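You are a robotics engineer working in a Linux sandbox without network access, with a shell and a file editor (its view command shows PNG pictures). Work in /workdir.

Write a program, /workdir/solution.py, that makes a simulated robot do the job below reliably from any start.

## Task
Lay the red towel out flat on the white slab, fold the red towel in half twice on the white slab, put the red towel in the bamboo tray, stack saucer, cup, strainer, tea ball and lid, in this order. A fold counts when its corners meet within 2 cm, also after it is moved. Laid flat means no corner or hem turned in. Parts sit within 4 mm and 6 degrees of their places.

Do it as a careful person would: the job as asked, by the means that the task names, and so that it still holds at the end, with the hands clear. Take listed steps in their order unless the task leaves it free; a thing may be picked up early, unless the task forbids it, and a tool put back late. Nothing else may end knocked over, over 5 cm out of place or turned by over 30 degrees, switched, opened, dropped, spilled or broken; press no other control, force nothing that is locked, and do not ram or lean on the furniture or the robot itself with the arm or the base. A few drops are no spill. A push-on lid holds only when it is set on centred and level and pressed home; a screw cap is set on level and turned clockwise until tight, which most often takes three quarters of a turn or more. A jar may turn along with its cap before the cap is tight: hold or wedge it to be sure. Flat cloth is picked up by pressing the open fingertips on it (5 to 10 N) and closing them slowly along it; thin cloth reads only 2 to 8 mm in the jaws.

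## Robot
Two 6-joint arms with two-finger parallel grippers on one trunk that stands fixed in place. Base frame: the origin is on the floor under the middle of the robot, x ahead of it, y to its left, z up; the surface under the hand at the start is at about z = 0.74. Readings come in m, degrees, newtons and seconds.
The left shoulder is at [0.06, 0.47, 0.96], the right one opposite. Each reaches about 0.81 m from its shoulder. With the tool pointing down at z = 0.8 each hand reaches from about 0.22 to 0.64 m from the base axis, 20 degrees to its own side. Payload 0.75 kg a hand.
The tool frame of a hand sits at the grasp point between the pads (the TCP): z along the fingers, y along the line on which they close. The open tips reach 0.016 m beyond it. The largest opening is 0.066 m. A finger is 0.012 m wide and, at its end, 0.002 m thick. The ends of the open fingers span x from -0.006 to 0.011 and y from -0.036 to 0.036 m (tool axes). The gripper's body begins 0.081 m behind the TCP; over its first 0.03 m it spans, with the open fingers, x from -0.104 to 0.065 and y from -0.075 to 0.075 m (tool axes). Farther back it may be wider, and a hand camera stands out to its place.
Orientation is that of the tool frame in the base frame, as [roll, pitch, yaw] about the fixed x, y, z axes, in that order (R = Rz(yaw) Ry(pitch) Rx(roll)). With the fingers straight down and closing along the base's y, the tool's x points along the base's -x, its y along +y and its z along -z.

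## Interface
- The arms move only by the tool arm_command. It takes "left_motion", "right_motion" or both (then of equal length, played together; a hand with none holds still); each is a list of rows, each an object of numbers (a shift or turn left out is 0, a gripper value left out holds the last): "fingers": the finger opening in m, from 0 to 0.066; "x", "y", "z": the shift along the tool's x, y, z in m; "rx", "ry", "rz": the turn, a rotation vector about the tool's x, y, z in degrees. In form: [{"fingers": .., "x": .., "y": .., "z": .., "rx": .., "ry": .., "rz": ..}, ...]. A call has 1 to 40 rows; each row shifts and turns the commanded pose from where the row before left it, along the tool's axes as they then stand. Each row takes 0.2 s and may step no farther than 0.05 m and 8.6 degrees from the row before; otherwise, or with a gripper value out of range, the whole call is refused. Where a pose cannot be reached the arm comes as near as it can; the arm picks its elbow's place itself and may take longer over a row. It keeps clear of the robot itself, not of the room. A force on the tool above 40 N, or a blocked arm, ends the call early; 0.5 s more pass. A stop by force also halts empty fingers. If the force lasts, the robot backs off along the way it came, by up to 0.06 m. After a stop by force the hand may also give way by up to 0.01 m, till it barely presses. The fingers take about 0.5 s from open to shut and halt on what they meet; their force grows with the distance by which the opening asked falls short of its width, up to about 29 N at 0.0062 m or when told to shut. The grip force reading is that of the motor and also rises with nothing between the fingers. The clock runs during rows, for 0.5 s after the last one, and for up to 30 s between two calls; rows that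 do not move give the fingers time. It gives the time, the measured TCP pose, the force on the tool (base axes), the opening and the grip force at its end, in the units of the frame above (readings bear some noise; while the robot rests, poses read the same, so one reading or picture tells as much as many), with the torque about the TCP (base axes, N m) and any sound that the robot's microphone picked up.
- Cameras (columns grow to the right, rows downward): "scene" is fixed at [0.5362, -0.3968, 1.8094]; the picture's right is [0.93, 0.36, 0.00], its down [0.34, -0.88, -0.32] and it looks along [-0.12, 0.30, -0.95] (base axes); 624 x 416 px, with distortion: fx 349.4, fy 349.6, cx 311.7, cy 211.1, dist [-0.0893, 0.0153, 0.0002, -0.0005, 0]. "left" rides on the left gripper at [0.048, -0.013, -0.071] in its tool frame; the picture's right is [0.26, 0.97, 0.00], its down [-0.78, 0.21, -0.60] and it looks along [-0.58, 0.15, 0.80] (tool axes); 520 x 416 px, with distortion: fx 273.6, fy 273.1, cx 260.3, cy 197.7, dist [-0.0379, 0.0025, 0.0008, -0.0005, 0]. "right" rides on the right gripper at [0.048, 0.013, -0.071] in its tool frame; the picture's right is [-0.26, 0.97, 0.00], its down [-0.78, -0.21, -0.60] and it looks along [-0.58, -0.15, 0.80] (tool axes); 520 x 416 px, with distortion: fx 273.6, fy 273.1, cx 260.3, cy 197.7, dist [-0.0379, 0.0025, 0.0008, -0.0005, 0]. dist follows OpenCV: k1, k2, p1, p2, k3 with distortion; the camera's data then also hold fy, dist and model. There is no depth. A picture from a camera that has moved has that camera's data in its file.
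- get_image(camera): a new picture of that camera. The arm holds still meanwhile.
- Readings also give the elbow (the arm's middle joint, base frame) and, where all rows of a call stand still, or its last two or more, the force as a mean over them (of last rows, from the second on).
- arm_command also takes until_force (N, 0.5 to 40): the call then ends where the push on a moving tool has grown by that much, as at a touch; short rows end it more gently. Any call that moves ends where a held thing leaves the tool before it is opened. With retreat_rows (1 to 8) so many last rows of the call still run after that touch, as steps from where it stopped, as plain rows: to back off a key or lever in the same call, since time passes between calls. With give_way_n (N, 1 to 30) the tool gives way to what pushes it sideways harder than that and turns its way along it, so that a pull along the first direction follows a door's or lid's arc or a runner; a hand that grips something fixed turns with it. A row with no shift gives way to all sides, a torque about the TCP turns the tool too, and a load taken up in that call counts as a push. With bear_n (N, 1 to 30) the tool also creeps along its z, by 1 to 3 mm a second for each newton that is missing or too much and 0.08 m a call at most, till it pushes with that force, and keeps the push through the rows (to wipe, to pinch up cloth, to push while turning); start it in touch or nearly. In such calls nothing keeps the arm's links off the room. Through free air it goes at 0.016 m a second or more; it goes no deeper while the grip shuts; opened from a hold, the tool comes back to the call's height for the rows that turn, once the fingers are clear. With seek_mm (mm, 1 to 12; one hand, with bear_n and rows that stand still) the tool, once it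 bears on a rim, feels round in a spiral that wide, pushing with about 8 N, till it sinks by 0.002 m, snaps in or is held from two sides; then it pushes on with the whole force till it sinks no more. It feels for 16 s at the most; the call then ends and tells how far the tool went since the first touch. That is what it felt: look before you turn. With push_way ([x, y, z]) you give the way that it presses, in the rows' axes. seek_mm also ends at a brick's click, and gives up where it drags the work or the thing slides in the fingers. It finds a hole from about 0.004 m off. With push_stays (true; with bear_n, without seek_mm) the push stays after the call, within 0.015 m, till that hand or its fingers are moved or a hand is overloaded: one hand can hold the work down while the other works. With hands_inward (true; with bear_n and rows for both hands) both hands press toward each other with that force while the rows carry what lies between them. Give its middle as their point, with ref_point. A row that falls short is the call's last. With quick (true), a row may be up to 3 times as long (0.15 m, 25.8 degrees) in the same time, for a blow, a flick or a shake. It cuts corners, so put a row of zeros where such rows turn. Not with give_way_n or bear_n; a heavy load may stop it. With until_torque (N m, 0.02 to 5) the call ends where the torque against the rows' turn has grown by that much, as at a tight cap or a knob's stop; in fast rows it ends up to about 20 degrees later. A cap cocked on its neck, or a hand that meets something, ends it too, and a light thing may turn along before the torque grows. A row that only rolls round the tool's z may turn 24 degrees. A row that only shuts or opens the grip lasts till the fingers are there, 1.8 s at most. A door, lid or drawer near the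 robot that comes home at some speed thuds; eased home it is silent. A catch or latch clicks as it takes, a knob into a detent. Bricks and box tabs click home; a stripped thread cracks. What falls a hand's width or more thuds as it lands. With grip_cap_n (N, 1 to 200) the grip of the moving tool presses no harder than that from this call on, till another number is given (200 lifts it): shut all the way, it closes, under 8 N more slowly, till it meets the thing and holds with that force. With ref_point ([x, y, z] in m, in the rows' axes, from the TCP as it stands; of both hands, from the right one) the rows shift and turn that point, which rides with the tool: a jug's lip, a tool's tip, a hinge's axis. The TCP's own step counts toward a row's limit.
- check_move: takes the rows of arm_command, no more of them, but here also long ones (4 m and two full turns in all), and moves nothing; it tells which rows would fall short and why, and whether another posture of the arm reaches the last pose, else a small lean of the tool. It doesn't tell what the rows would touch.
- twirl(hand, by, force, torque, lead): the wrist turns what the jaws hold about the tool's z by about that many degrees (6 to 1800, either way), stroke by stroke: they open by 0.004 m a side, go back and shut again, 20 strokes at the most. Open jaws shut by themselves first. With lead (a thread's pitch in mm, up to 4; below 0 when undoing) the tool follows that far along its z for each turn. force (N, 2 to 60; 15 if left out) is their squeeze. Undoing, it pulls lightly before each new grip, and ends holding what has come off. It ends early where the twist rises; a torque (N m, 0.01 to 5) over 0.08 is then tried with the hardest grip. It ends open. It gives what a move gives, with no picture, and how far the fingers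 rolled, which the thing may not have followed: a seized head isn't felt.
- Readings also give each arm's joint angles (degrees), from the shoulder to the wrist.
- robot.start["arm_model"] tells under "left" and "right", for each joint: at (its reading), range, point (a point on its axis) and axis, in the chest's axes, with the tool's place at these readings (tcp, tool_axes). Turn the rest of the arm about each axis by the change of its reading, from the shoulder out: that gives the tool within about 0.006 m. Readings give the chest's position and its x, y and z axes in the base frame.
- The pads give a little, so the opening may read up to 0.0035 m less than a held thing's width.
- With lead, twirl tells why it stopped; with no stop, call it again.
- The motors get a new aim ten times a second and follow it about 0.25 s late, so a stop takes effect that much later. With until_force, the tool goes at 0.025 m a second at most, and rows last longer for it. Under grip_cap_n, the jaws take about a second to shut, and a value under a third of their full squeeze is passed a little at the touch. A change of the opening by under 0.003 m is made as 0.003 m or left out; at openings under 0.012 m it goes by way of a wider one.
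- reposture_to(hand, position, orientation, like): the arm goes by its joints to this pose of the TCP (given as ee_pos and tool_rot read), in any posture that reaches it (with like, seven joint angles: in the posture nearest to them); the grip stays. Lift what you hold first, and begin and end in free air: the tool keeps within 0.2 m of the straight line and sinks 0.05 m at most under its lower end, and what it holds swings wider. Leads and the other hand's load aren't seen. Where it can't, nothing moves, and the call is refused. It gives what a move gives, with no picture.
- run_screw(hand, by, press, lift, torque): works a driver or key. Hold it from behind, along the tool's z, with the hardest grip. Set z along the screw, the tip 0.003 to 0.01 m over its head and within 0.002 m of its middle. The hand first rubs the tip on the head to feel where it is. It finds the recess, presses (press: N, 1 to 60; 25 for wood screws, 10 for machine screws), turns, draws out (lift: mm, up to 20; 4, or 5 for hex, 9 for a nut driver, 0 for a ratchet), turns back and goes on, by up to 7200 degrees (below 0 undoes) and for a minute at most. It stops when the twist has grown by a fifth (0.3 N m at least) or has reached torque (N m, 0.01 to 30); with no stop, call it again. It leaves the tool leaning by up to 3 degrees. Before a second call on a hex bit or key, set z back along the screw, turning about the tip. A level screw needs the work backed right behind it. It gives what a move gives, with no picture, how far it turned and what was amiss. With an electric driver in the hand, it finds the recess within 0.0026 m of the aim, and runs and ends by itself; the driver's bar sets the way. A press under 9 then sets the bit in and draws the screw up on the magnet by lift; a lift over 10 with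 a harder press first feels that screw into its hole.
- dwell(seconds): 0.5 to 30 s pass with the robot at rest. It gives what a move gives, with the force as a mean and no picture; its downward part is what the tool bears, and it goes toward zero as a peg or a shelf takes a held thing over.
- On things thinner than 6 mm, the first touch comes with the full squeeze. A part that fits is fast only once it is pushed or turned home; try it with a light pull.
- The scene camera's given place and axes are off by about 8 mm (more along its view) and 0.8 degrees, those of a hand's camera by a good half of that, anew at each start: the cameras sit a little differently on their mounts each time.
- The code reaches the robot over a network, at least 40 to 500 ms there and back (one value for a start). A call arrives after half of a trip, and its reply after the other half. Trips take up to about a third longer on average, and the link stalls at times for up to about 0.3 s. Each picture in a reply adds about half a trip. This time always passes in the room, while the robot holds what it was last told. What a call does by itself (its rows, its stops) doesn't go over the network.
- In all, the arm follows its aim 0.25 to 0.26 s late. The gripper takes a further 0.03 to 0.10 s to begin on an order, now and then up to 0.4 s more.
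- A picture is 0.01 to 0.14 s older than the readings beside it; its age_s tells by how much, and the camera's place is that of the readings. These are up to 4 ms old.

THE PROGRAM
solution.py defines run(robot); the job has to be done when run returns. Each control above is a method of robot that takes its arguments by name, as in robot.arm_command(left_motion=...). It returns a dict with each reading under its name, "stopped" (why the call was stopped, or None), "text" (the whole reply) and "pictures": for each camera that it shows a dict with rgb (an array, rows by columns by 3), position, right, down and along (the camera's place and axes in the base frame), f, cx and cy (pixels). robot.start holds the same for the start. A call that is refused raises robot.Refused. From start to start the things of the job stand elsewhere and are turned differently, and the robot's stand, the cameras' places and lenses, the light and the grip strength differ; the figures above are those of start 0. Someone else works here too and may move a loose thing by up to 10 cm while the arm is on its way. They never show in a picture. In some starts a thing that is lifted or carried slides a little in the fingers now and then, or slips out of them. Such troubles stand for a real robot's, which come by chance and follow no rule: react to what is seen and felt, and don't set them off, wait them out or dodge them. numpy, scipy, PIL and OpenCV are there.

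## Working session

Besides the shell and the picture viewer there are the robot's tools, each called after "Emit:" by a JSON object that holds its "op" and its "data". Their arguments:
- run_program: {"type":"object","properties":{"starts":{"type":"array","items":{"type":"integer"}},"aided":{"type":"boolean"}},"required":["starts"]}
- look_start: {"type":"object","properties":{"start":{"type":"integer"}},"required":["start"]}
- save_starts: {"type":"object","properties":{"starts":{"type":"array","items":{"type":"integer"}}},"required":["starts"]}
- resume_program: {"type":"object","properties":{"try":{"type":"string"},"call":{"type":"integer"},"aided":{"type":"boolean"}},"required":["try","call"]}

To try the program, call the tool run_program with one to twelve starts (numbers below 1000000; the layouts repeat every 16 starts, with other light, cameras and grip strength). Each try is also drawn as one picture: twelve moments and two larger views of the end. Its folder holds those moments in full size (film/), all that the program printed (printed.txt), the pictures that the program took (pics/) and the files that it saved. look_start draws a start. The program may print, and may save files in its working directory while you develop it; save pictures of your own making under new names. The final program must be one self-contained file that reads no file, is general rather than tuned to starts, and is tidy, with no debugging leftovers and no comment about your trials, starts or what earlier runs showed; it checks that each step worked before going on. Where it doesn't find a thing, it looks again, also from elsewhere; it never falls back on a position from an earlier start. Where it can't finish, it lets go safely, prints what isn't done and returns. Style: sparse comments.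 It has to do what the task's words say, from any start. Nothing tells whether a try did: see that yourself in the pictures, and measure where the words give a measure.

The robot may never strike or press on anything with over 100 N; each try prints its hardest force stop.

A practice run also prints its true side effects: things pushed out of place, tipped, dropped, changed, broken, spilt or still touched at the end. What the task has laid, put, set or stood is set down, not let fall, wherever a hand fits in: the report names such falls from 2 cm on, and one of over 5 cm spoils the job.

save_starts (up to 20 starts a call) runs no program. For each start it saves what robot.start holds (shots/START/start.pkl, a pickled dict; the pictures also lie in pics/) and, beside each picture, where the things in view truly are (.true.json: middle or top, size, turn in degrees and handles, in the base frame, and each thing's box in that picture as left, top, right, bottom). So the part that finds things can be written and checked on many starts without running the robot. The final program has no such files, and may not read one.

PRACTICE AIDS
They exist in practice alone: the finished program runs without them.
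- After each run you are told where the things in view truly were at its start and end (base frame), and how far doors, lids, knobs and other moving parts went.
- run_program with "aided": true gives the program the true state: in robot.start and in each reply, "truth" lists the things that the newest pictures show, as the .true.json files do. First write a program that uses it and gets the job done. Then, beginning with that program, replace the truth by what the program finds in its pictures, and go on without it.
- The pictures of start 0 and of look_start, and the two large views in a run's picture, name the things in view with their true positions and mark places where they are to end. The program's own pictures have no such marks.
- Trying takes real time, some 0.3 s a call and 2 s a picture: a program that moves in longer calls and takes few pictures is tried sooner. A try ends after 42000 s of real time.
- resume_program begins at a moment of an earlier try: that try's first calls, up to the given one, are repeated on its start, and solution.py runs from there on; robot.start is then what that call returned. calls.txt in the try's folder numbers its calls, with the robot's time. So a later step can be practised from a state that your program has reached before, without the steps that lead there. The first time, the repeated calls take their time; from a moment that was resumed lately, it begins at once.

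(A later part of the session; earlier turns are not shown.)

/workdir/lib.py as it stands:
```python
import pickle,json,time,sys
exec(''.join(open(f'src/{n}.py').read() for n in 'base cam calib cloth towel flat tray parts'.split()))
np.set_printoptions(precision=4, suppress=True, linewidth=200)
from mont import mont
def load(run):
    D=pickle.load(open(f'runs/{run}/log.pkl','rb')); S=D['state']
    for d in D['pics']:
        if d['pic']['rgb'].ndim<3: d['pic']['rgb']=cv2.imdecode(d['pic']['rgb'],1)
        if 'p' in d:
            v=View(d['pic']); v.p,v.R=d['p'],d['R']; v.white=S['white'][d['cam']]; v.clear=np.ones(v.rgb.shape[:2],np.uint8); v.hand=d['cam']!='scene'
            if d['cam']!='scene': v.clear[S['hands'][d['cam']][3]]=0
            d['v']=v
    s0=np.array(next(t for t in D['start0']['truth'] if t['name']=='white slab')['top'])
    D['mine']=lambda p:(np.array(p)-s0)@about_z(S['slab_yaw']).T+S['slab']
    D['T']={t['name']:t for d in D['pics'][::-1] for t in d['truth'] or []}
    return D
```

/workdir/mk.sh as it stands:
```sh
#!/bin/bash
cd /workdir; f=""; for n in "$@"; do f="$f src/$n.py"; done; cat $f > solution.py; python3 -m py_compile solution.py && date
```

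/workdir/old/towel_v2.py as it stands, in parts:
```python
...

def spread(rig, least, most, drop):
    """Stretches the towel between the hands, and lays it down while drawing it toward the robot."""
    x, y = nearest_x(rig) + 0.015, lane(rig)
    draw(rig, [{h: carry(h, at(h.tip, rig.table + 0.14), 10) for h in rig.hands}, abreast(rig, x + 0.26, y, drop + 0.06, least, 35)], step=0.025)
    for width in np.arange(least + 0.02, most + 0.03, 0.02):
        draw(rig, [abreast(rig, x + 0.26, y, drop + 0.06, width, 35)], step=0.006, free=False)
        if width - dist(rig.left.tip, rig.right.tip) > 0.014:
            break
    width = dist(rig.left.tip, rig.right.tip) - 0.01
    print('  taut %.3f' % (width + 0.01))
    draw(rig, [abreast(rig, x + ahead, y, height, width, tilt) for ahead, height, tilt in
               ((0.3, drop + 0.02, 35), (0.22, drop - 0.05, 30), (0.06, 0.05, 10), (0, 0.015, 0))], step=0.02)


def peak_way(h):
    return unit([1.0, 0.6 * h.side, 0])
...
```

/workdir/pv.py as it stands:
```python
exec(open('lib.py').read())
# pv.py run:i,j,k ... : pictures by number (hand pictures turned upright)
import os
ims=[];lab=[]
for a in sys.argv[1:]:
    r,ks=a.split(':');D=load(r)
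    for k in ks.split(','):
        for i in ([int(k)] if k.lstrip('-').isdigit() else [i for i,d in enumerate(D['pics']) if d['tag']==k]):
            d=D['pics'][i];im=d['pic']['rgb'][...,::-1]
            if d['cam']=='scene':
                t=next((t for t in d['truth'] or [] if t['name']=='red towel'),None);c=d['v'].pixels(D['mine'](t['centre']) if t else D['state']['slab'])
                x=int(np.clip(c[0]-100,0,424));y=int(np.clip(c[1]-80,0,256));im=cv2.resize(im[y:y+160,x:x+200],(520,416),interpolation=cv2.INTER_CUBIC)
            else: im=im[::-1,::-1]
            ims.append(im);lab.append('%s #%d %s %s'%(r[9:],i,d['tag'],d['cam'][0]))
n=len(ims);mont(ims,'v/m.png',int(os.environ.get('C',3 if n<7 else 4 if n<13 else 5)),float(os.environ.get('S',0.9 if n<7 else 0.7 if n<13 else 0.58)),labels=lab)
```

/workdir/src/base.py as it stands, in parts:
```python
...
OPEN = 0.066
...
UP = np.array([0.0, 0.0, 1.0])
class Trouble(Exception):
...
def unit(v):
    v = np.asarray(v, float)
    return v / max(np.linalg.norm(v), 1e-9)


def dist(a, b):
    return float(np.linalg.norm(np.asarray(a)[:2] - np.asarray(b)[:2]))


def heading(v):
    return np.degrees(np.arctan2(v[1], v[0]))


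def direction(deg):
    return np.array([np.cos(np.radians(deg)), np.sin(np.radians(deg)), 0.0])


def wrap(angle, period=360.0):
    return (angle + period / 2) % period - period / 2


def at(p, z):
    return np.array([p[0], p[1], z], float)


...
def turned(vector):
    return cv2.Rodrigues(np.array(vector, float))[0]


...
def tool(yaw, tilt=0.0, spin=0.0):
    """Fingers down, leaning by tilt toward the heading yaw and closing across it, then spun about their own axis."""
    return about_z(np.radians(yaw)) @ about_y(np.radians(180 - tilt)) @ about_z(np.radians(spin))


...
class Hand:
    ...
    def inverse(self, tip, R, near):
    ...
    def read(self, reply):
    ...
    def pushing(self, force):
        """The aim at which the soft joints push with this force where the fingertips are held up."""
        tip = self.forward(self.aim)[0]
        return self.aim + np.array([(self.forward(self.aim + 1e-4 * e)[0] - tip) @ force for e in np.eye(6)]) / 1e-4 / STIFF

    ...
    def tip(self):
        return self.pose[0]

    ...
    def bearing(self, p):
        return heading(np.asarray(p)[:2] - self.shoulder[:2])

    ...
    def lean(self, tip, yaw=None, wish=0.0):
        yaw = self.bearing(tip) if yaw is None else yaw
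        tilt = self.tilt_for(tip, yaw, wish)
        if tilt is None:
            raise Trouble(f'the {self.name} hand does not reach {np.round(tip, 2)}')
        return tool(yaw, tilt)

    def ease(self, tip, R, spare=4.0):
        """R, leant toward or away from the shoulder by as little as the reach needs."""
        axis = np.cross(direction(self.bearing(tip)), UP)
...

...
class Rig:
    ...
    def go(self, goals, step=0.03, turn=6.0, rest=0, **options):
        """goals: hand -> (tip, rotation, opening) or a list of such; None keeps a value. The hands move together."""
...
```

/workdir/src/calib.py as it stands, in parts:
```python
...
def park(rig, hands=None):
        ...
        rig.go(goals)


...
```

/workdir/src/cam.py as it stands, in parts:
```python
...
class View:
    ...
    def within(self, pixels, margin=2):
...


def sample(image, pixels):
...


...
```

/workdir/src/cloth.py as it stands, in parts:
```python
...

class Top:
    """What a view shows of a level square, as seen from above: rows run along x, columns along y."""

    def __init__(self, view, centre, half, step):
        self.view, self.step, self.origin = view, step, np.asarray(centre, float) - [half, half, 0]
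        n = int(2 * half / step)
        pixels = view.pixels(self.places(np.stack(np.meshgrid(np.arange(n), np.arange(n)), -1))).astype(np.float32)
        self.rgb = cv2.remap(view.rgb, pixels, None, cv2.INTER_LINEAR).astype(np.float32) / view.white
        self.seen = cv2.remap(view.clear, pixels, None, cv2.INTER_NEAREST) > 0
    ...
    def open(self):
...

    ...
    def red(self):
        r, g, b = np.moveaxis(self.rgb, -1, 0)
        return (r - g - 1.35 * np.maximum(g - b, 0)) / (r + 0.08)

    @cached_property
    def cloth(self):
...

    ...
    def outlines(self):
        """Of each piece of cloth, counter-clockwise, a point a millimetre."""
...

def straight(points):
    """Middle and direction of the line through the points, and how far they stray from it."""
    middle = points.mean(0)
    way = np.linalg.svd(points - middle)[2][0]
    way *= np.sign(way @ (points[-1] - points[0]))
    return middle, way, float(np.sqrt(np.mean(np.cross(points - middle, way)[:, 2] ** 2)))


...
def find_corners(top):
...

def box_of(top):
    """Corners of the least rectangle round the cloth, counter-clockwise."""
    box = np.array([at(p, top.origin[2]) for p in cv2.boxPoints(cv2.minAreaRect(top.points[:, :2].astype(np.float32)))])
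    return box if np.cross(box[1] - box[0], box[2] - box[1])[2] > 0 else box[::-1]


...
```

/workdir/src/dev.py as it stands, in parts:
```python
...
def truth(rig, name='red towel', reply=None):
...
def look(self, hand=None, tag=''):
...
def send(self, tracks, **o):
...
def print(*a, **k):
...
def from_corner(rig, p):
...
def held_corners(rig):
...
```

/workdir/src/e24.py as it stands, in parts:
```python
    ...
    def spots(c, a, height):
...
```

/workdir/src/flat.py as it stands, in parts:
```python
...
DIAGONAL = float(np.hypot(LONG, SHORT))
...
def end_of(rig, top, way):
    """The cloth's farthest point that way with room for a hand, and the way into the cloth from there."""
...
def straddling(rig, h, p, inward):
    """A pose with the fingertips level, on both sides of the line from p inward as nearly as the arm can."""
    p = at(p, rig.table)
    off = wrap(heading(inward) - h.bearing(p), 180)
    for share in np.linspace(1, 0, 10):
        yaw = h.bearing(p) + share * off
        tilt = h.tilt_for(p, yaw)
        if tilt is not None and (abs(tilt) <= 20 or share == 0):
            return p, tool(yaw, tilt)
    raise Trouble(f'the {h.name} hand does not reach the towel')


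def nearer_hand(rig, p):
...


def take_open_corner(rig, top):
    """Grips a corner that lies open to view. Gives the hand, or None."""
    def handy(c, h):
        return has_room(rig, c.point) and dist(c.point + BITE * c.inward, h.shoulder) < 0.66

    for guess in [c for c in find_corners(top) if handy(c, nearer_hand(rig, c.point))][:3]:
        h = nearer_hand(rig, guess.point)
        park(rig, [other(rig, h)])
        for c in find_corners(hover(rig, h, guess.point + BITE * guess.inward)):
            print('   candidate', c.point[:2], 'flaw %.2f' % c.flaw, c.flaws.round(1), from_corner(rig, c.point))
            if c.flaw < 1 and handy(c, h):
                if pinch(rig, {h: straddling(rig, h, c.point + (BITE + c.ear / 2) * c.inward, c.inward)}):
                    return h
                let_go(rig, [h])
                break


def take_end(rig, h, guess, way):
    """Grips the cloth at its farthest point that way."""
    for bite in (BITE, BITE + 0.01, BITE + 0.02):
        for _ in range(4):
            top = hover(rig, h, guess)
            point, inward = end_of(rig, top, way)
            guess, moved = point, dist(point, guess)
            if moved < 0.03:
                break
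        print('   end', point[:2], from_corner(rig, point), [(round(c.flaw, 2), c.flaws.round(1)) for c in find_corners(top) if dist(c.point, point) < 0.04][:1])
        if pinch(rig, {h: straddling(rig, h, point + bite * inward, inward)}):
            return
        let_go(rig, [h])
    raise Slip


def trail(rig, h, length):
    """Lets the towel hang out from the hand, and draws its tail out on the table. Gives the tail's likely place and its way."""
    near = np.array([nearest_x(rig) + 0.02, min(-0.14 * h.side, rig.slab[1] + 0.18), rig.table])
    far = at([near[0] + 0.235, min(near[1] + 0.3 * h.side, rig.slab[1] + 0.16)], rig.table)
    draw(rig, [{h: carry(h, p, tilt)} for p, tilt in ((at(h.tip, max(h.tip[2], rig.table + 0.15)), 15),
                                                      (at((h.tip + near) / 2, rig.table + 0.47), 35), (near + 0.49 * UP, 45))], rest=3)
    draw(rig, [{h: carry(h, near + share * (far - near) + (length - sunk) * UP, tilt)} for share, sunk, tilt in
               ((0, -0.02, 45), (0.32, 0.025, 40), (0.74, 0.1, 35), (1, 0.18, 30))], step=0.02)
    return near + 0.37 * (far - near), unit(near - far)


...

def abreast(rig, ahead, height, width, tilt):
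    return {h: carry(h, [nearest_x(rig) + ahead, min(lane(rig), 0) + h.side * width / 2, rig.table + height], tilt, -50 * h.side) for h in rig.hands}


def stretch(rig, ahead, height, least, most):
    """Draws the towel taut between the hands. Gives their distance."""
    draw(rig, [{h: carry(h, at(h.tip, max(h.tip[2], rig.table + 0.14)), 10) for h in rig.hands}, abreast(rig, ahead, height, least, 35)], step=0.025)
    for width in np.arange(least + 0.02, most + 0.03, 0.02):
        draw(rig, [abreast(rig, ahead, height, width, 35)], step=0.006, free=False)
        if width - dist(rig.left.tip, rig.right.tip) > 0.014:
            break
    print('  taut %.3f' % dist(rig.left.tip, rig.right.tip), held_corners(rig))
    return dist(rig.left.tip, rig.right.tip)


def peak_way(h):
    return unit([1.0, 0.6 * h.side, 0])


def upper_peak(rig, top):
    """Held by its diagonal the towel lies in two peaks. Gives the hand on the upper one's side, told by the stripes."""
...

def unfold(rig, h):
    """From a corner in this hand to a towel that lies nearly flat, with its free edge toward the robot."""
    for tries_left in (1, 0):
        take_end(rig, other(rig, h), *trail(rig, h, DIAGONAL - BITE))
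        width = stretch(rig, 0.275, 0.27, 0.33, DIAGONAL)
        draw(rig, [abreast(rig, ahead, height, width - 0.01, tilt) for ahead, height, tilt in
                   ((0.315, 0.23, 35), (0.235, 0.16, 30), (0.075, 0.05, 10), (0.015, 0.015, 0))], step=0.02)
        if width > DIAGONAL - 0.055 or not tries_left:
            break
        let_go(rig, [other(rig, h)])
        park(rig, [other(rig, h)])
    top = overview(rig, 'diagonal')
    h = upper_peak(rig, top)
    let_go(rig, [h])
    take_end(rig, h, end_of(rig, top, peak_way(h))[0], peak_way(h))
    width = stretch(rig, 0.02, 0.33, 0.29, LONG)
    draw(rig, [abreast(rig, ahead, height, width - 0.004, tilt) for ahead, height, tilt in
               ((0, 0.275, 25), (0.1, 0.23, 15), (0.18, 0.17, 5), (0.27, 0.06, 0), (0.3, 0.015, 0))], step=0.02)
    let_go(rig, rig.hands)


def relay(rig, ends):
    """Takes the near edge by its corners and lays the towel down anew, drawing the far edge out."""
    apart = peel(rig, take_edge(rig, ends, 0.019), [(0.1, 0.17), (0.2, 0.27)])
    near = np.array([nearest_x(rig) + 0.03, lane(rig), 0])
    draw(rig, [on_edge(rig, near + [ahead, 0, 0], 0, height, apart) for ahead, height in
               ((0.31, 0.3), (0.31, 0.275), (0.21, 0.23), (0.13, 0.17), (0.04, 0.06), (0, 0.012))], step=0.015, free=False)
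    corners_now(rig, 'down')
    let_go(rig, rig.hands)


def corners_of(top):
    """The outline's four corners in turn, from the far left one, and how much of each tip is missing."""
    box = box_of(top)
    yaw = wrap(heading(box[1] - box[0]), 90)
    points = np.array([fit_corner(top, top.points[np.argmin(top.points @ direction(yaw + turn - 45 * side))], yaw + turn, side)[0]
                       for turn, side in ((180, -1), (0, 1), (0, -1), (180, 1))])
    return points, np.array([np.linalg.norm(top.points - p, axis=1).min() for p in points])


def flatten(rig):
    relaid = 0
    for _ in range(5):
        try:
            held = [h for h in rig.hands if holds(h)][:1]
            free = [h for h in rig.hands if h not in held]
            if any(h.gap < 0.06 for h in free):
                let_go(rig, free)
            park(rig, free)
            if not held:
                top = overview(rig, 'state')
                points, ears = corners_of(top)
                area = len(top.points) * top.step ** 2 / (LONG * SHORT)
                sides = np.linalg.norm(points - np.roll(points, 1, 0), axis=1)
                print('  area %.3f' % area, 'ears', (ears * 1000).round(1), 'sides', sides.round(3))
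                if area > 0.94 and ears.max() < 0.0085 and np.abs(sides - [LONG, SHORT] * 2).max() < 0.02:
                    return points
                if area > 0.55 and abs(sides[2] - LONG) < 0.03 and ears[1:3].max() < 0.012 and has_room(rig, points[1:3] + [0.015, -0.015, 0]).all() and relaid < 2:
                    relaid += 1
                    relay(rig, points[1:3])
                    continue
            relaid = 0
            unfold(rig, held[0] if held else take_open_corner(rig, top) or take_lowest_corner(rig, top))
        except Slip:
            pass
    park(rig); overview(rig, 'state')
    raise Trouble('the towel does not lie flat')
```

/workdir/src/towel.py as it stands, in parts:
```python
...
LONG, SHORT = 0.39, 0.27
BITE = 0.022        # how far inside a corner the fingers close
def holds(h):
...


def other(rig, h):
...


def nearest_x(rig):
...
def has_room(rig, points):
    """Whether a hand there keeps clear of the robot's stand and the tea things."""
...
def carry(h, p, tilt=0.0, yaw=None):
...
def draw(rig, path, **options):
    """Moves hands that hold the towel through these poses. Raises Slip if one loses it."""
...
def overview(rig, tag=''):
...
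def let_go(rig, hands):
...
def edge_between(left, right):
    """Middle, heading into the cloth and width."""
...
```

Emit:
{"op": "resume_program", "data": {"try": "077_start5", "call": 124, "aided": true}}

```text
start 5: the program ran to its end; ended at 390 s after 82 calls; force stops 0; side effects: towel tray was pushed out of place; picture: runs/080_start5/film.png
truly, at the start (base frame, m): red towel middle [0.585, 0.047, 0.761], its own corners [[0.565, 0.155, 0.741], [0.541, 0.019, 0.742], [0.63, -0.052, 0.741], [0.652, 0.103, 0.741]], 20% lying open; white slab top [0.498, -0.02, 0.74], turned -90.0 degrees; towel tray top [0.433, -0.326, 0.746], turned -94.0 degrees; green saucer middle [0.365, 0.244, 0.757], turned 48.0 degrees; green tea cup middle [0.52, 0.365, 0.783], turned -104.0 degrees; tea strainer middle [0.504, 0.241, 0.771], turned 36.0 degrees; pressed tea ball middle [0.596, 0.276, 0.762], turned -91.0 degrees; green cup lid middle [0.645, 0.346, 0.763], turned -104.0 degrees; tea board middle [0.484, 0.323, 0.747], turned -90.0 degrees; bamboo tray middle [0.433, -0.326, 0.751], turned -94.0 degrees
truly, at the end (base frame, m): red towel middle [0.44, -0.074, 0.742], its own corners [[0.332, 0.135, 0.754], [0.316, -0.232, 0.749], [0.559, -0.285, 0.743], [0.553, 0.093, 0.741]], 92% lying open; white slab top [0.498, -0.02, 0.74], turned -90.0 degrees; towel tray top [0.477, -0.446, 0.746], turned -90.0 degrees; green saucer middle [0.365, 0.244, 0.757], turned 48.0 degrees; green tea cup middle [0.52, 0.365, 0.783], turned -104.0 degrees; tea strainer middle [0.504, 0.241, 0.771], turned 36.0 degrees; pressed tea ball middle [0.596, 0.276, 0.762], turned -91.0 degrees; green cup lid middle [0.645, 0.346, 0.763], turned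 -104.0 degrees; bamboo tray middle [0.477, -0.446, 0.751], turned -90.0 degrees; tea board middle [0.484, 0.323, 0.747], turned -90.0 degrees
```

```bash
cd /workdir; cut -c1-150 runs/080_start5/mine.txt | grep -v "   corner"; python3 zh.py corner,shut,up 080_start5
```

```text
BITE 0.006
  towel before [[314, 117, 742], [321, -254, 765], [574, -287, 745], [573, 90, 741]] 0.98 0.765
  pinch left [0.3201 0.1125] tilt 0 down [ 2.8 -2.9 -1.4] shut [ 2.9 -4.5 -0.4] gap 0.0007 t 288.3
  pinch right [ 0.3094 -0.2613] tilt 0 down [1.9 1.2 0.5] shut [2.2 2.6 0.4] gap 0.0 t 288.3
  towel shut [[326, 104, 756], [331, -264, 761], [574, -287, 745], [567, 92, 741]] 0.96 0.761
['T c0 18', 'T c1 16'] 0.0007 0.0
BITE 0.009
  towel before [[319, 109, 756], [319, -253, 756], [574, -287, 745], [568, 92, 741]] 0.97 0.756
  pinch left [0.3253 0.1092] tilt 0 down [-0.4 -0.2 -1. ] shut [ 3.5  1.2 -1.4] gap 0.0017 t 316.0
  pinch right [ 0.3088 -0.2625] tilt 0 down [1.2 1.9 0.1] shut [-1.2  6.3  0.6] gap 0.0017 t 316.0
  towel shut [[330, 108, 756], [323, -242, 744], [563, -289, 743], [570, 90, 741]] 0.95 0.761
['T c0 19', 'T c1 21'] 0.0017 0.0017
BITE 0.012
  towel before [[322, 111, 757], [319, -251, 752], [564, -289, 744], [570, 90, 741]] 0.97 0.757
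  pinch left [0.3376 0.1136] tilt 0 down [ 1.  -1.4 -1.2] shut [-0.2 -2.2 -1.1] gap 0.0024 t 344.3
  pinch right [ 0.3067 -0.2573] tilt 0 down [ 0.3 -0.6  0.6] shut [3.1 0.3 0.4] gap 0.0 t 344.3
  towel shut [[335, 113, 760], [324, -239, 746], [564, -289, 744], [566, 91, 741]] 0.94 0.761
['T c0 21', 'T c1 35'] 0.0024 0.0
BITE 0.015
  towel before [[328, 114, 765], [314, -233, 750], [559, -288, 743], [566, 91, 741]] 0.93 0.765
  pinch left [0.3419 0.1084] tilt 0 down [ 0.5 -1.2 -0.9] shut [ 2.3 -1.  -1.3] gap 0.0017 t 375.9
  pinch right [ 0.2964 -0.237 ] tilt 0 down [2.  1.  0.8] shut [3.7 3.8 0.7] gap 0.0 t 375.9
  towel shut [[328, 124, 749], [324, -227, 748], [559, -286, 744], [559, 92, 741]] 0.91 0.766
['T c0 25', 'T c1 29'] 0.0017 0.0
  [state t=389] [[332, 135, 14], [317, -232, 9], [560, -285, 3], [553, 93, 1]] open 0.92 top 0.763
```

View /workdir/v/m.png

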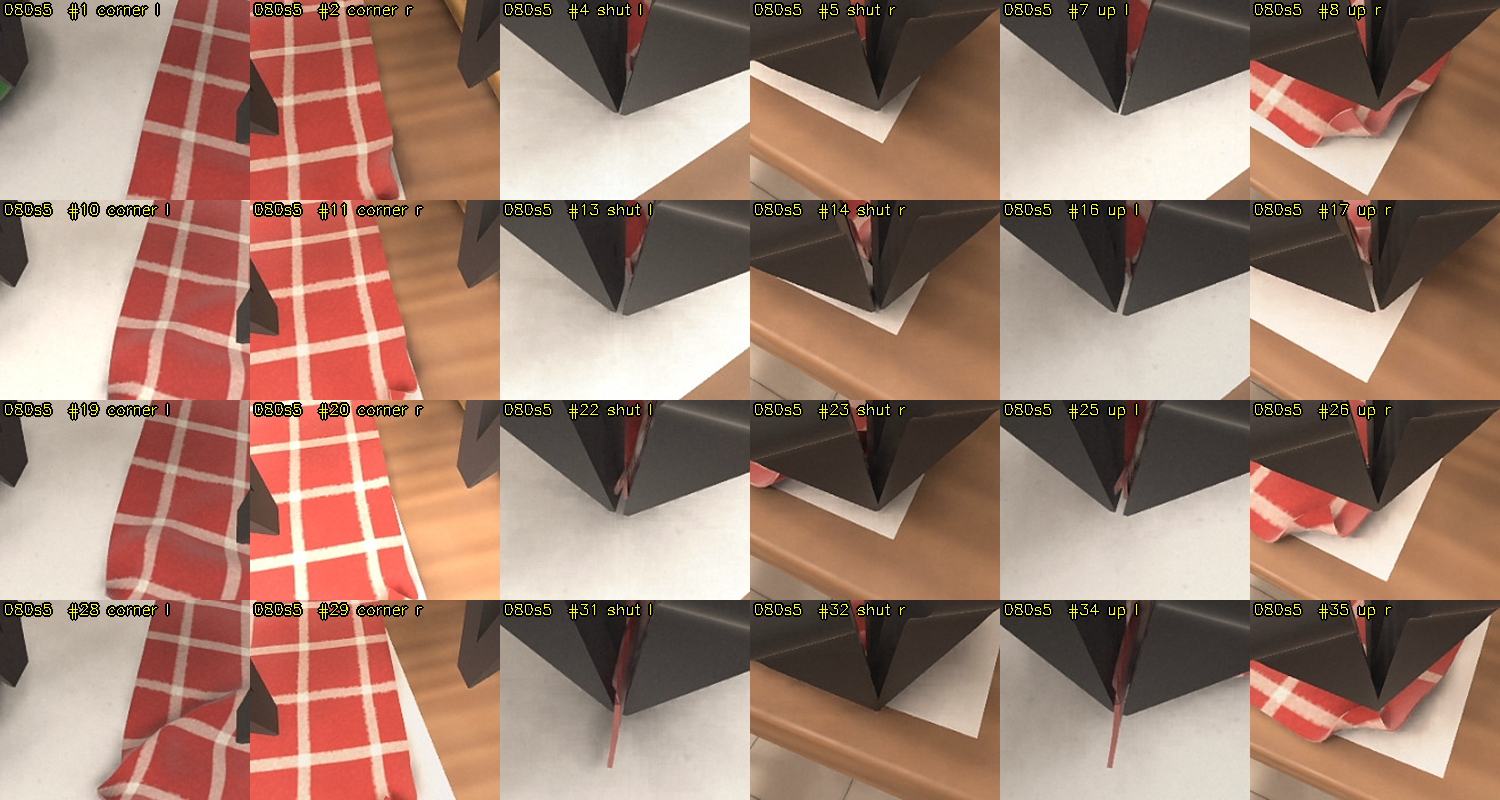

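```bash
cd /workdir && for s in 0 1 3 4 5 7 10 11; do echo "== $s: $(awk '/\[state/{n++} n==1' runs/077_start$s/mine.txt | grep -E "  end |taut|SLIP|!!|\[tail|pinch" | sed -E 's/array//g; s/\[\[.*//; s/end \[[^]]*\] T (c[0-9] [0-9]+) \[\(?([0-9.]*).*/end \1 f\2/; s/pinch (.)[^t]*t.*tilt ([0-9]+).*gap ([0-9.]+).*/P\1 \2 \3/' | tr -d "'\n" | tr -s ' ')"; done; python3 pv.py 077_start0:taut 077_start7:taut 2>&1 | tail -1; cat > first.py <<'EOF'
import pickle,sys
out=[]
for r in sys.argv[2:]:
    D=pickle.load(open(f'runs/{r}/log.pkl','rb'));n=0;ks=[]
    for i,d in enumerate(D['pics']):
        n+=d['tag']=='state'
        if n==1 and d['tag'] in sys.argv[1].split(','): ks.append(str(i))
    if ks: out.append(r+':'+','.join(ks))
print(' '.join(out))
EOF
H=0.26 ST=0.0015 C=4 CUT=0.2 python3 zz.py $(python3 first.py diagonal 077_start{0,1,3,4,5,7,10,11})
```

```text
== 0:  Pr 20 0.0034 end c0 0 f0.41 Pl 2 0.0018 taut 0.450 [T c0 19, T c2 21] end c3 1 f0.58 Pl 16 0.0021 taut 0.316 [T c3 18, T c2 18]
== 1:  Pr 20 0.0029 end c0 9 f0.36 Pl 17 0.0021 taut 0.434 [T c0 32, T c2 35] end c3 35 f Pl 0 0.0 end c3 35 f Pl 0 0.0023 taut 0.334 [T c3 24, T c2 32]
== 3:  end c1 55 f1.33 Pl 4 0.0016 [tail t=91] end c0 1 f0.3 Pr 0 0.002 end c2 2 f0.29 Pl 0 0.0022 taut 0.467 [T c2 27, T c0 27] end c1 4 f0.31 Pl 10 0.0022 taut 0.346 [T c1 21, T c0 28]
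== 4:  Pl 18 0.0023 end c0 1 f0.79 Pr 0 0.0019 taut 0.435 [T c2 16, T c0 26] end c3 2 f0.34 Pr 0 0.0023 taut 0.326 [T c2 17, T c3 12]
== 5:  Pl 13 0.002 end c2 2 f0.3 Pr 0 0.0048 taut 0.471 [T c0 27, T c2 23] end c3 19 f Pl 18 0.0024 taut 0.353 [T c3 10, T c2 23]
== 7:  Pl 9 0.0021 end c2 1 f1.01 Pr 0 0.0018 taut 0.430 [T c0 21, T c2 30] end c3 18 f0.9 Pl 0 0.0024 taut 0.344 [T c3 24, T c2 30]
== 10:  end c1 60 f1.31 Pl 19 0.0027 [tail t=91] end c0 2 f0.33 Pr 0 0.0024 end c2 6 f2.36 Pl 0 0.0017 taut 0.469 [T c2 29, T c0 26] end c1 11 f0.44 Pl 5 0.002 taut 0.353 [T c1 10, T c0 25]
== 11:  end c1 36 f Pl 20 0.0086 [tail t=87] end c0 2 f0.33 Pr 0 0.002 end c2 2 f1.75 Pl 16 0.0112 taut 0.456 [T c2 19, T c0 26] end c1 3 f0.28 Pl 9 0.0 end c1 3 f0.38 Pl 13 0.0022 taut 0.332 [T c1 19, T c0 26]
```

View /workdir/v/m.png

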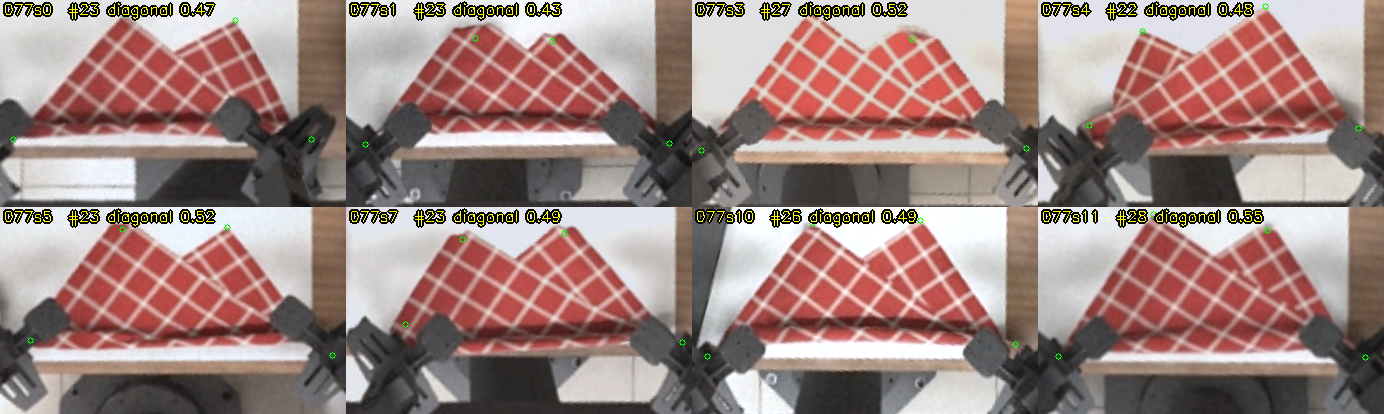

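```bash
cd /workdir && cat > after.py <<'EOF'
import pickle,sys
# after.py tag n runs: the first n 'state' pictures that follow a picture with that tag
out=[]
for r in sys.argv[3:]:
    D=pickle.load(open(f'runs/{r}/log.pkl','rb'));on=False;ks=[]
    for i,d in enumerate(D['pics']):
        on|=d['tag']==sys.argv[1]
        if on and d['tag']=='state':
            on=False
            if next(t for t in d['truth'] if t['name']=='red towel')['lies_open']>0.66: ks.append(str(i))
    if ks: out.append(r+':'+','.join(ks[:int(sys.argv[2])]))
print(' '.join(out))
EOF
H=0.23 ST=0.0012 C=4 CUT=0.14 python3 zz.py $(python3 after.py diagonal 2 $(cd runs; ls -d 071_start*))
```

```text
(no output)
```

View /workdir/v/m.png

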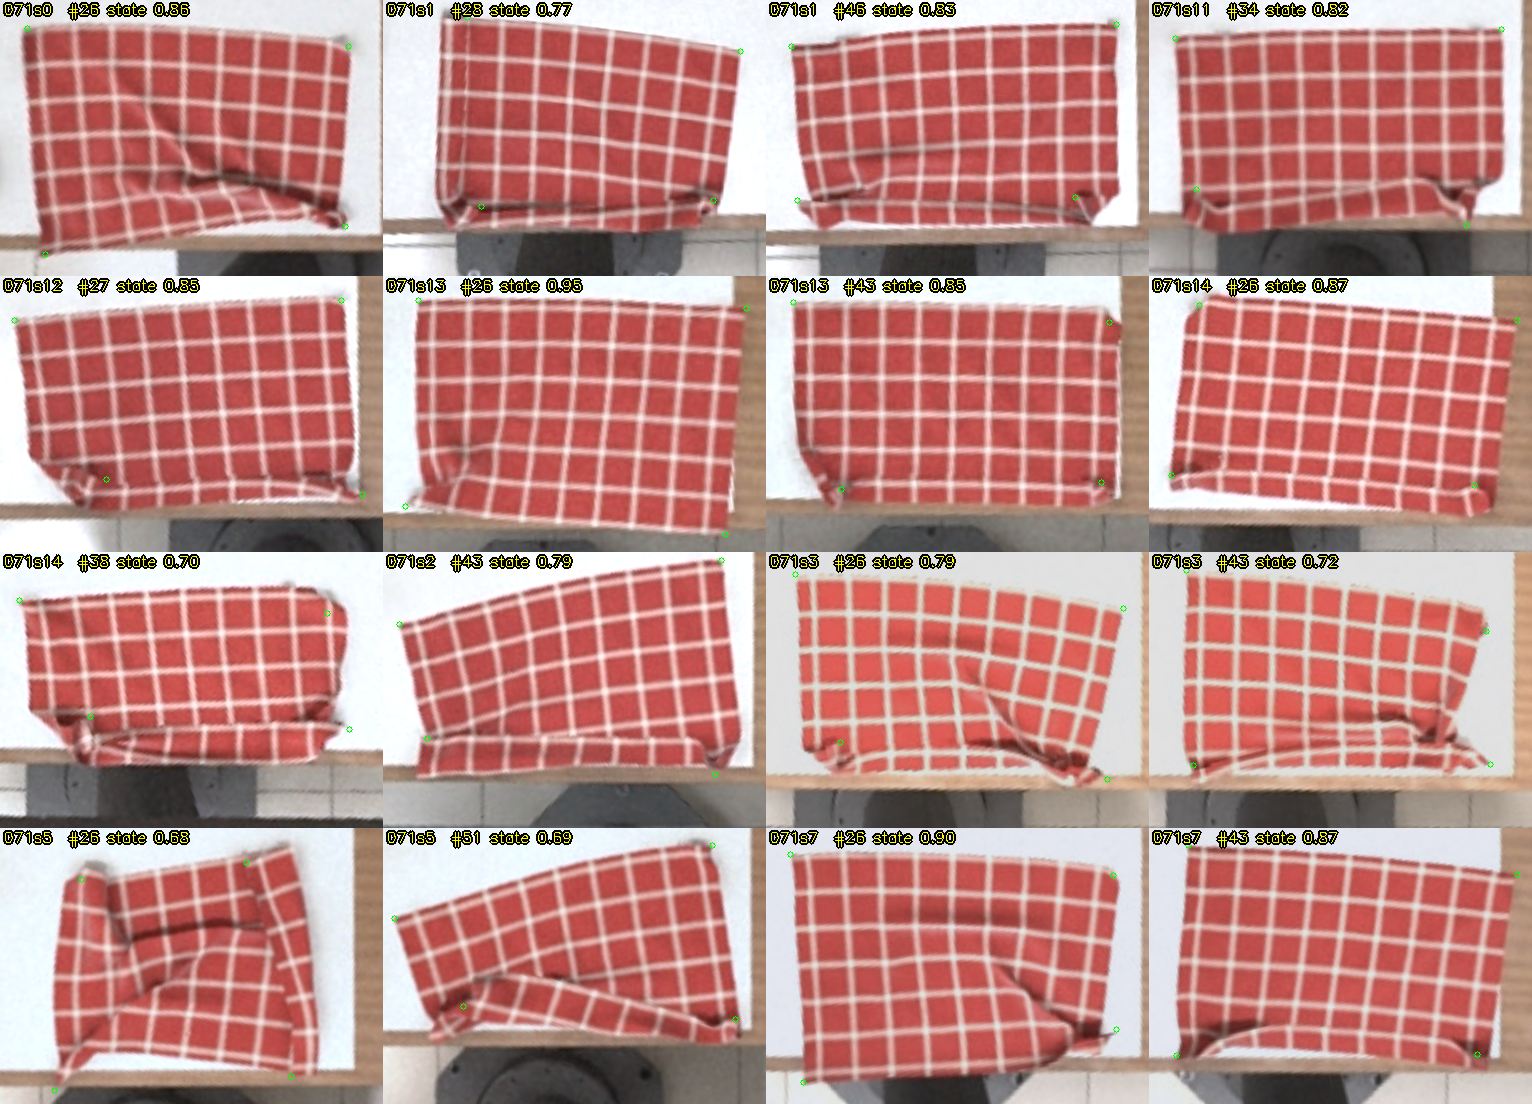

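```bash
cd /workdir && cp src/flat.py old/flat_v1.py && cp src/cloth.py old/cloth_v1.py && python3 - <<'EOF'
s=open('src/cloth.py').read()
a=s.index('def straight(points)');b=s.index('def box_of(top)')
s=s[:a]+'''def tips_of(top):
    """The outline's pointed places, the sharpest first, each with the way that it points."""
    found = []
    for line in top.outlines():
        ahead, behind = np.roll(line, -28, 0) - line, np.roll(line, 28, 0) - line
        angle = np.degrees(np.arctan2(np.cross(ahead, behind)[:, 2], np.sum(ahead * behind, 1))) % 360
        peaks = (angle < 160) & (angle == ndimage.minimum_filter1d(angle, 35, mode='wrap'))
        found += [(angle[k], line[k], -unit(ahead[k] + behind[k])) for k in np.nonzero(peaks)[0]]
    return [tip[1:] for tip in sorted(found, key=lambda tip: tip[0])]


'''+s[b:]
open('src/cloth.py','w').write(s)

s=open('src/flat.py').read()
a=s.index('def take_open_corner');b=s.index('def take_end')
s=s[:a]+s[b:]
s=s.replace("""from_corner(rig, point), [(round(c.flaw, 2), c.flaws.round(1)) for c in find_corners(top) if dist(c.point, point) < 0.04][:1])""","from_corner(rig, point))")
s=s.replace("""    raise Trouble(f'the {h.name} hand does not reach the towel')""","    print('   out of reach', p)\n    raise Slip")
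a=s.index('def trail(');b=s.index('def abreast')
s=s[:a]+'''def take_tip(rig, top):
    """Grips the likeliest corner within reach. Gives the hand."""
    ends = [(end_of(rig, top, way)[0], way) for way in (-direction(20), -direction(-20))]
    for point, way in tips_of(top) + ends:
        h = nearer_hand(rig, point)
        if has_room(rig, point) and dist(point - BITE * way, h.shoulder) < 0.66:
            break
    take_end(rig, h, point, way)
    return h


def hang(rig, h, spot):
    """Lets the towel hang free over that spot, and has the other hand see how long it is."""
    eye = other(rig, h)
    post = np.array([0.3, 0.44 * eye.side, 0.95])
    rig.go({eye: (post, eye.ease(post, tool(heading(spot - post), 35)), OPEN)})
    draw(rig, [{h: carry(h, p, tilt)} for p, tilt in ((at(h.tip, max(h.tip[2], rig.table + 0.15)), 15),
                                                      (at((h.tip + spot) / 2, rig.table + 0.47), 35), (spot + 0.49 * UP, 45))], rest=4)
    view = rig.look(eye, 'hang')
    down, aside = np.mgrid[0.15:0.49:0.002, -0.09:0.09:0.002]
    pixels = view.pixels(h.tip - down[..., None] * UP + aside[..., None] * direction(heading(h.tip - view.p) + 90))
    red = (redness(sample(view.rgb / view.white, pixels)) > 0.3) & view.within(pixels)
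    length = down[ndimage.binary_opening(red, iterations=2)].max(initial=0.24)
    t = truth(rig, reply=rig.seen); print('  hangs %.3f' % length, from_corner(rig, h.tip), t and round(h.tip[2] - min(c[2] for c in t['own_corners']), 3))
    return min(length, DIAGONAL - BITE)


def take_tail(rig, h):
    """Draws the hanging towel's lowest corner out on the table, where the other hand takes it. Gives how long it hung."""
    near = np.array([nearest_x(rig) + 0.03, min(-0.16 * h.side, rig.slab[1] + 0.19), rig.table])
    far = at([near[0] + 0.12, min(near[1] + 0.35 * h.side, rig.slab[1] + 0.17)], rig.table)
    length, way = hang(rig, h, near), unit(near - far)
    draw(rig, [{h: carry(h, near + share * (far - near) + (length - sunk) * UP, tilt)} for share, sunk, tilt in
               ((0, -0.02, 45), (0.32, 0.025, 40), (0.74, 0.11, 35), (1, 0.2, 35))], step=0.02)
    take_end(rig, other(rig, h), far + 0.23 * way, way)
    return length


'''+s[b:]
a=s.index('def stretch(');b=s.index('def peak_way')
s=s[:a]+'''def spread(rig, least, most, drop):
    """Draws the towel taut between the hands, and lays it down toward the robot. Gives the hands' distance."""
    draw(rig, [{h: carry(h, at(h.tip, max(h.tip[2], rig.table + 0.14)), 10) for h in rig.hands}, abreast(rig, 0.28, drop + 0.07, least, 35)], step=0.025)
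    for width in np.arange(least + 0.02, most + 0.001, 0.02):
        draw(rig, [abreast(rig, 0.28, drop + 0.07, width, 35)], step=0.006, free=False)
        if width - dist(rig.left.tip, rig.right.tip) > 0.014:
            break
    width = dist(rig.left.tip, rig.right.tip)
    print('  taut %.3f' % width, held_corners(rig))
    draw(rig, [abreast(rig, ahead, height, width - 0.006, tilt) for ahead, height, tilt in
               ((0.34, drop + 0.025, 35), (0.25, drop - 0.03, 30), (0.18, drop - 0.09, 20), (0.09, 0.055, 10), (0.045, 0.015, 0))], step=0.02)
    return width


'''+s[b:]
a=s.index('def unfold(');b=s.index('def corners_of')
s=s[:a]+'''def unfold(rig, h):
    """From any point in this hand to a towel that lies nearly flat."""
    for _ in range(5):
        if take_tail(rig, h) < DIAGONAL - 0.07:
            draw(rig, [{h: carry(h, at(h.tip, rig.table + 0.025), 20)}])
            h = other(rig, h)
        elif spread(rig, 0.36, 0.44, 0.205) > DIAGONAL - 0.06:
            break
        let_go(rig, [other(rig, h)])
    else:
        raise Slip
    top = overview(rig, 'diagonal')
    h = upper_peak(rig, top)
    let_go(rig, [h])
    take_end(rig, h, end_of(rig, top, peak_way(h))[0], peak_way(h))
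    spread(rig, 0.3, 0.38, 0.26)
    let_go(rig, rig.hands)


def stroke(rig, spots):
    """spots: hand -> (point, heading). One fingertip holds the cloth there while the other sweeps away over it."""
    def pose(h, gap, height):
        p, way = spots[h]
        yaw = h.bearing(p) + wrap(way + 90 - h.bearing(p), 180)
        R = turned(0.0015 / gap * direction(way - 90)) @ h.lean(at(p + 0.02 * direction(way), rig.table), yaw)
        return at(p + gap / 2 * direction(way), rig.table + height), R, gap

    rig.go({h: [pose(h, 0.01, 0.05), pose(h, 0.01, 0.025)] for h in spots})
    rig.go({h: pose(h, 0.01, 0) for h in spots}, step=0.009, free=False)
    tracks = {h: [] for h in spots}
    for h in spots:
        for gap in np.linspace(0.01, OPEN, 8):
            h.aim = h.inverse(*pose(h, gap, 0)[:2], h.aim + h.offset) - h.offset
            tracks[h].append((h.pushing(-2 * UP), gap))
    rig.send(tracks, free=False)
    for h in spots: print('   stroke', h.name, spots[h][0][:2], round(spots[h][1]), ((h.tip - pose(h, OPEN, 0)[0]) * 1000).round(1), h.gap)
    rig.go({h: pose(h, OPEN, 0.05) for h in spots})


def smooth(rig):
    points, _ = corners_of(overview(rig, 'laid'))
    middle, yaw, width = edge_between(points[0], points[3])
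    near = middle - SHORT * direction(yaw)
    def spot(h, aside, inside, turn):
        return near + h.side * aside * direction(yaw + 90) + inside * direction(yaw), yaw + 180 - h.side * turn
    stroke(rig, {h: spot(h, 0.135, 0.066, 0) for h in rig.hands})
    park(rig); overview(rig, 'laid')
    for aside in (-0.045, 0.045):
        stroke(rig, {rig.right: spot(rig.right, aside, 0.066, 0)})
    park(rig); overview(rig, 'laid')
    stroke(rig, {h: spot(h, 0.145, 0.05, 45) for h in rig.hands})
    stroke(rig, {h: spot(h, 0.162, 0.033, 45) for h in rig.hands})
    park(rig); overview(rig, 'laid')


'''+s[b:]
a=s.index('def flatten(')
s=s[:a]+'''def flatten(rig):
    for _ in range(3):
        try:
            held = [h for h in rig.hands if holds(h)][:1]
            free = [h for h in rig.hands if h not in held]
            if any(h.gap < 0.06 for h in free):
                let_go(rig, free)
            park(rig, free)
            unfold(rig, held[0] if held else take_tip(rig, overview(rig, 'state')))
            park(rig)
            return smooth(rig)
        except Slip:
            pass
    raise Trouble('the towel does not lie flat')
'''
open('src/flat.py','w').write(s)
s=open('src/cloth.py').read()
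s=s.replace('''        r, g, b = np.moveaxis(self.rgb, -1, 0)
        return (r - g - 1.35 * np.maximum(g - b, 0)) / (r + 0.08)
''','''        return redness(self.rgb)
''').replace('''class Top:''','''def redness(rgb):
    r, g, b = np.moveaxis(rgb, -1, 0)
    return (r - g - 1.35 * np.maximum(g - b, 0)) / (r + 0.08)


class Top:''')
open('src/cloth.py','w').write(s)
EOF
grep -n "straight(" src/{parts,tea,tray}.py; ./mk.sh base cam calib cloth dev towel flat tray e40
```

```text
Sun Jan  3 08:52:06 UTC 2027
```

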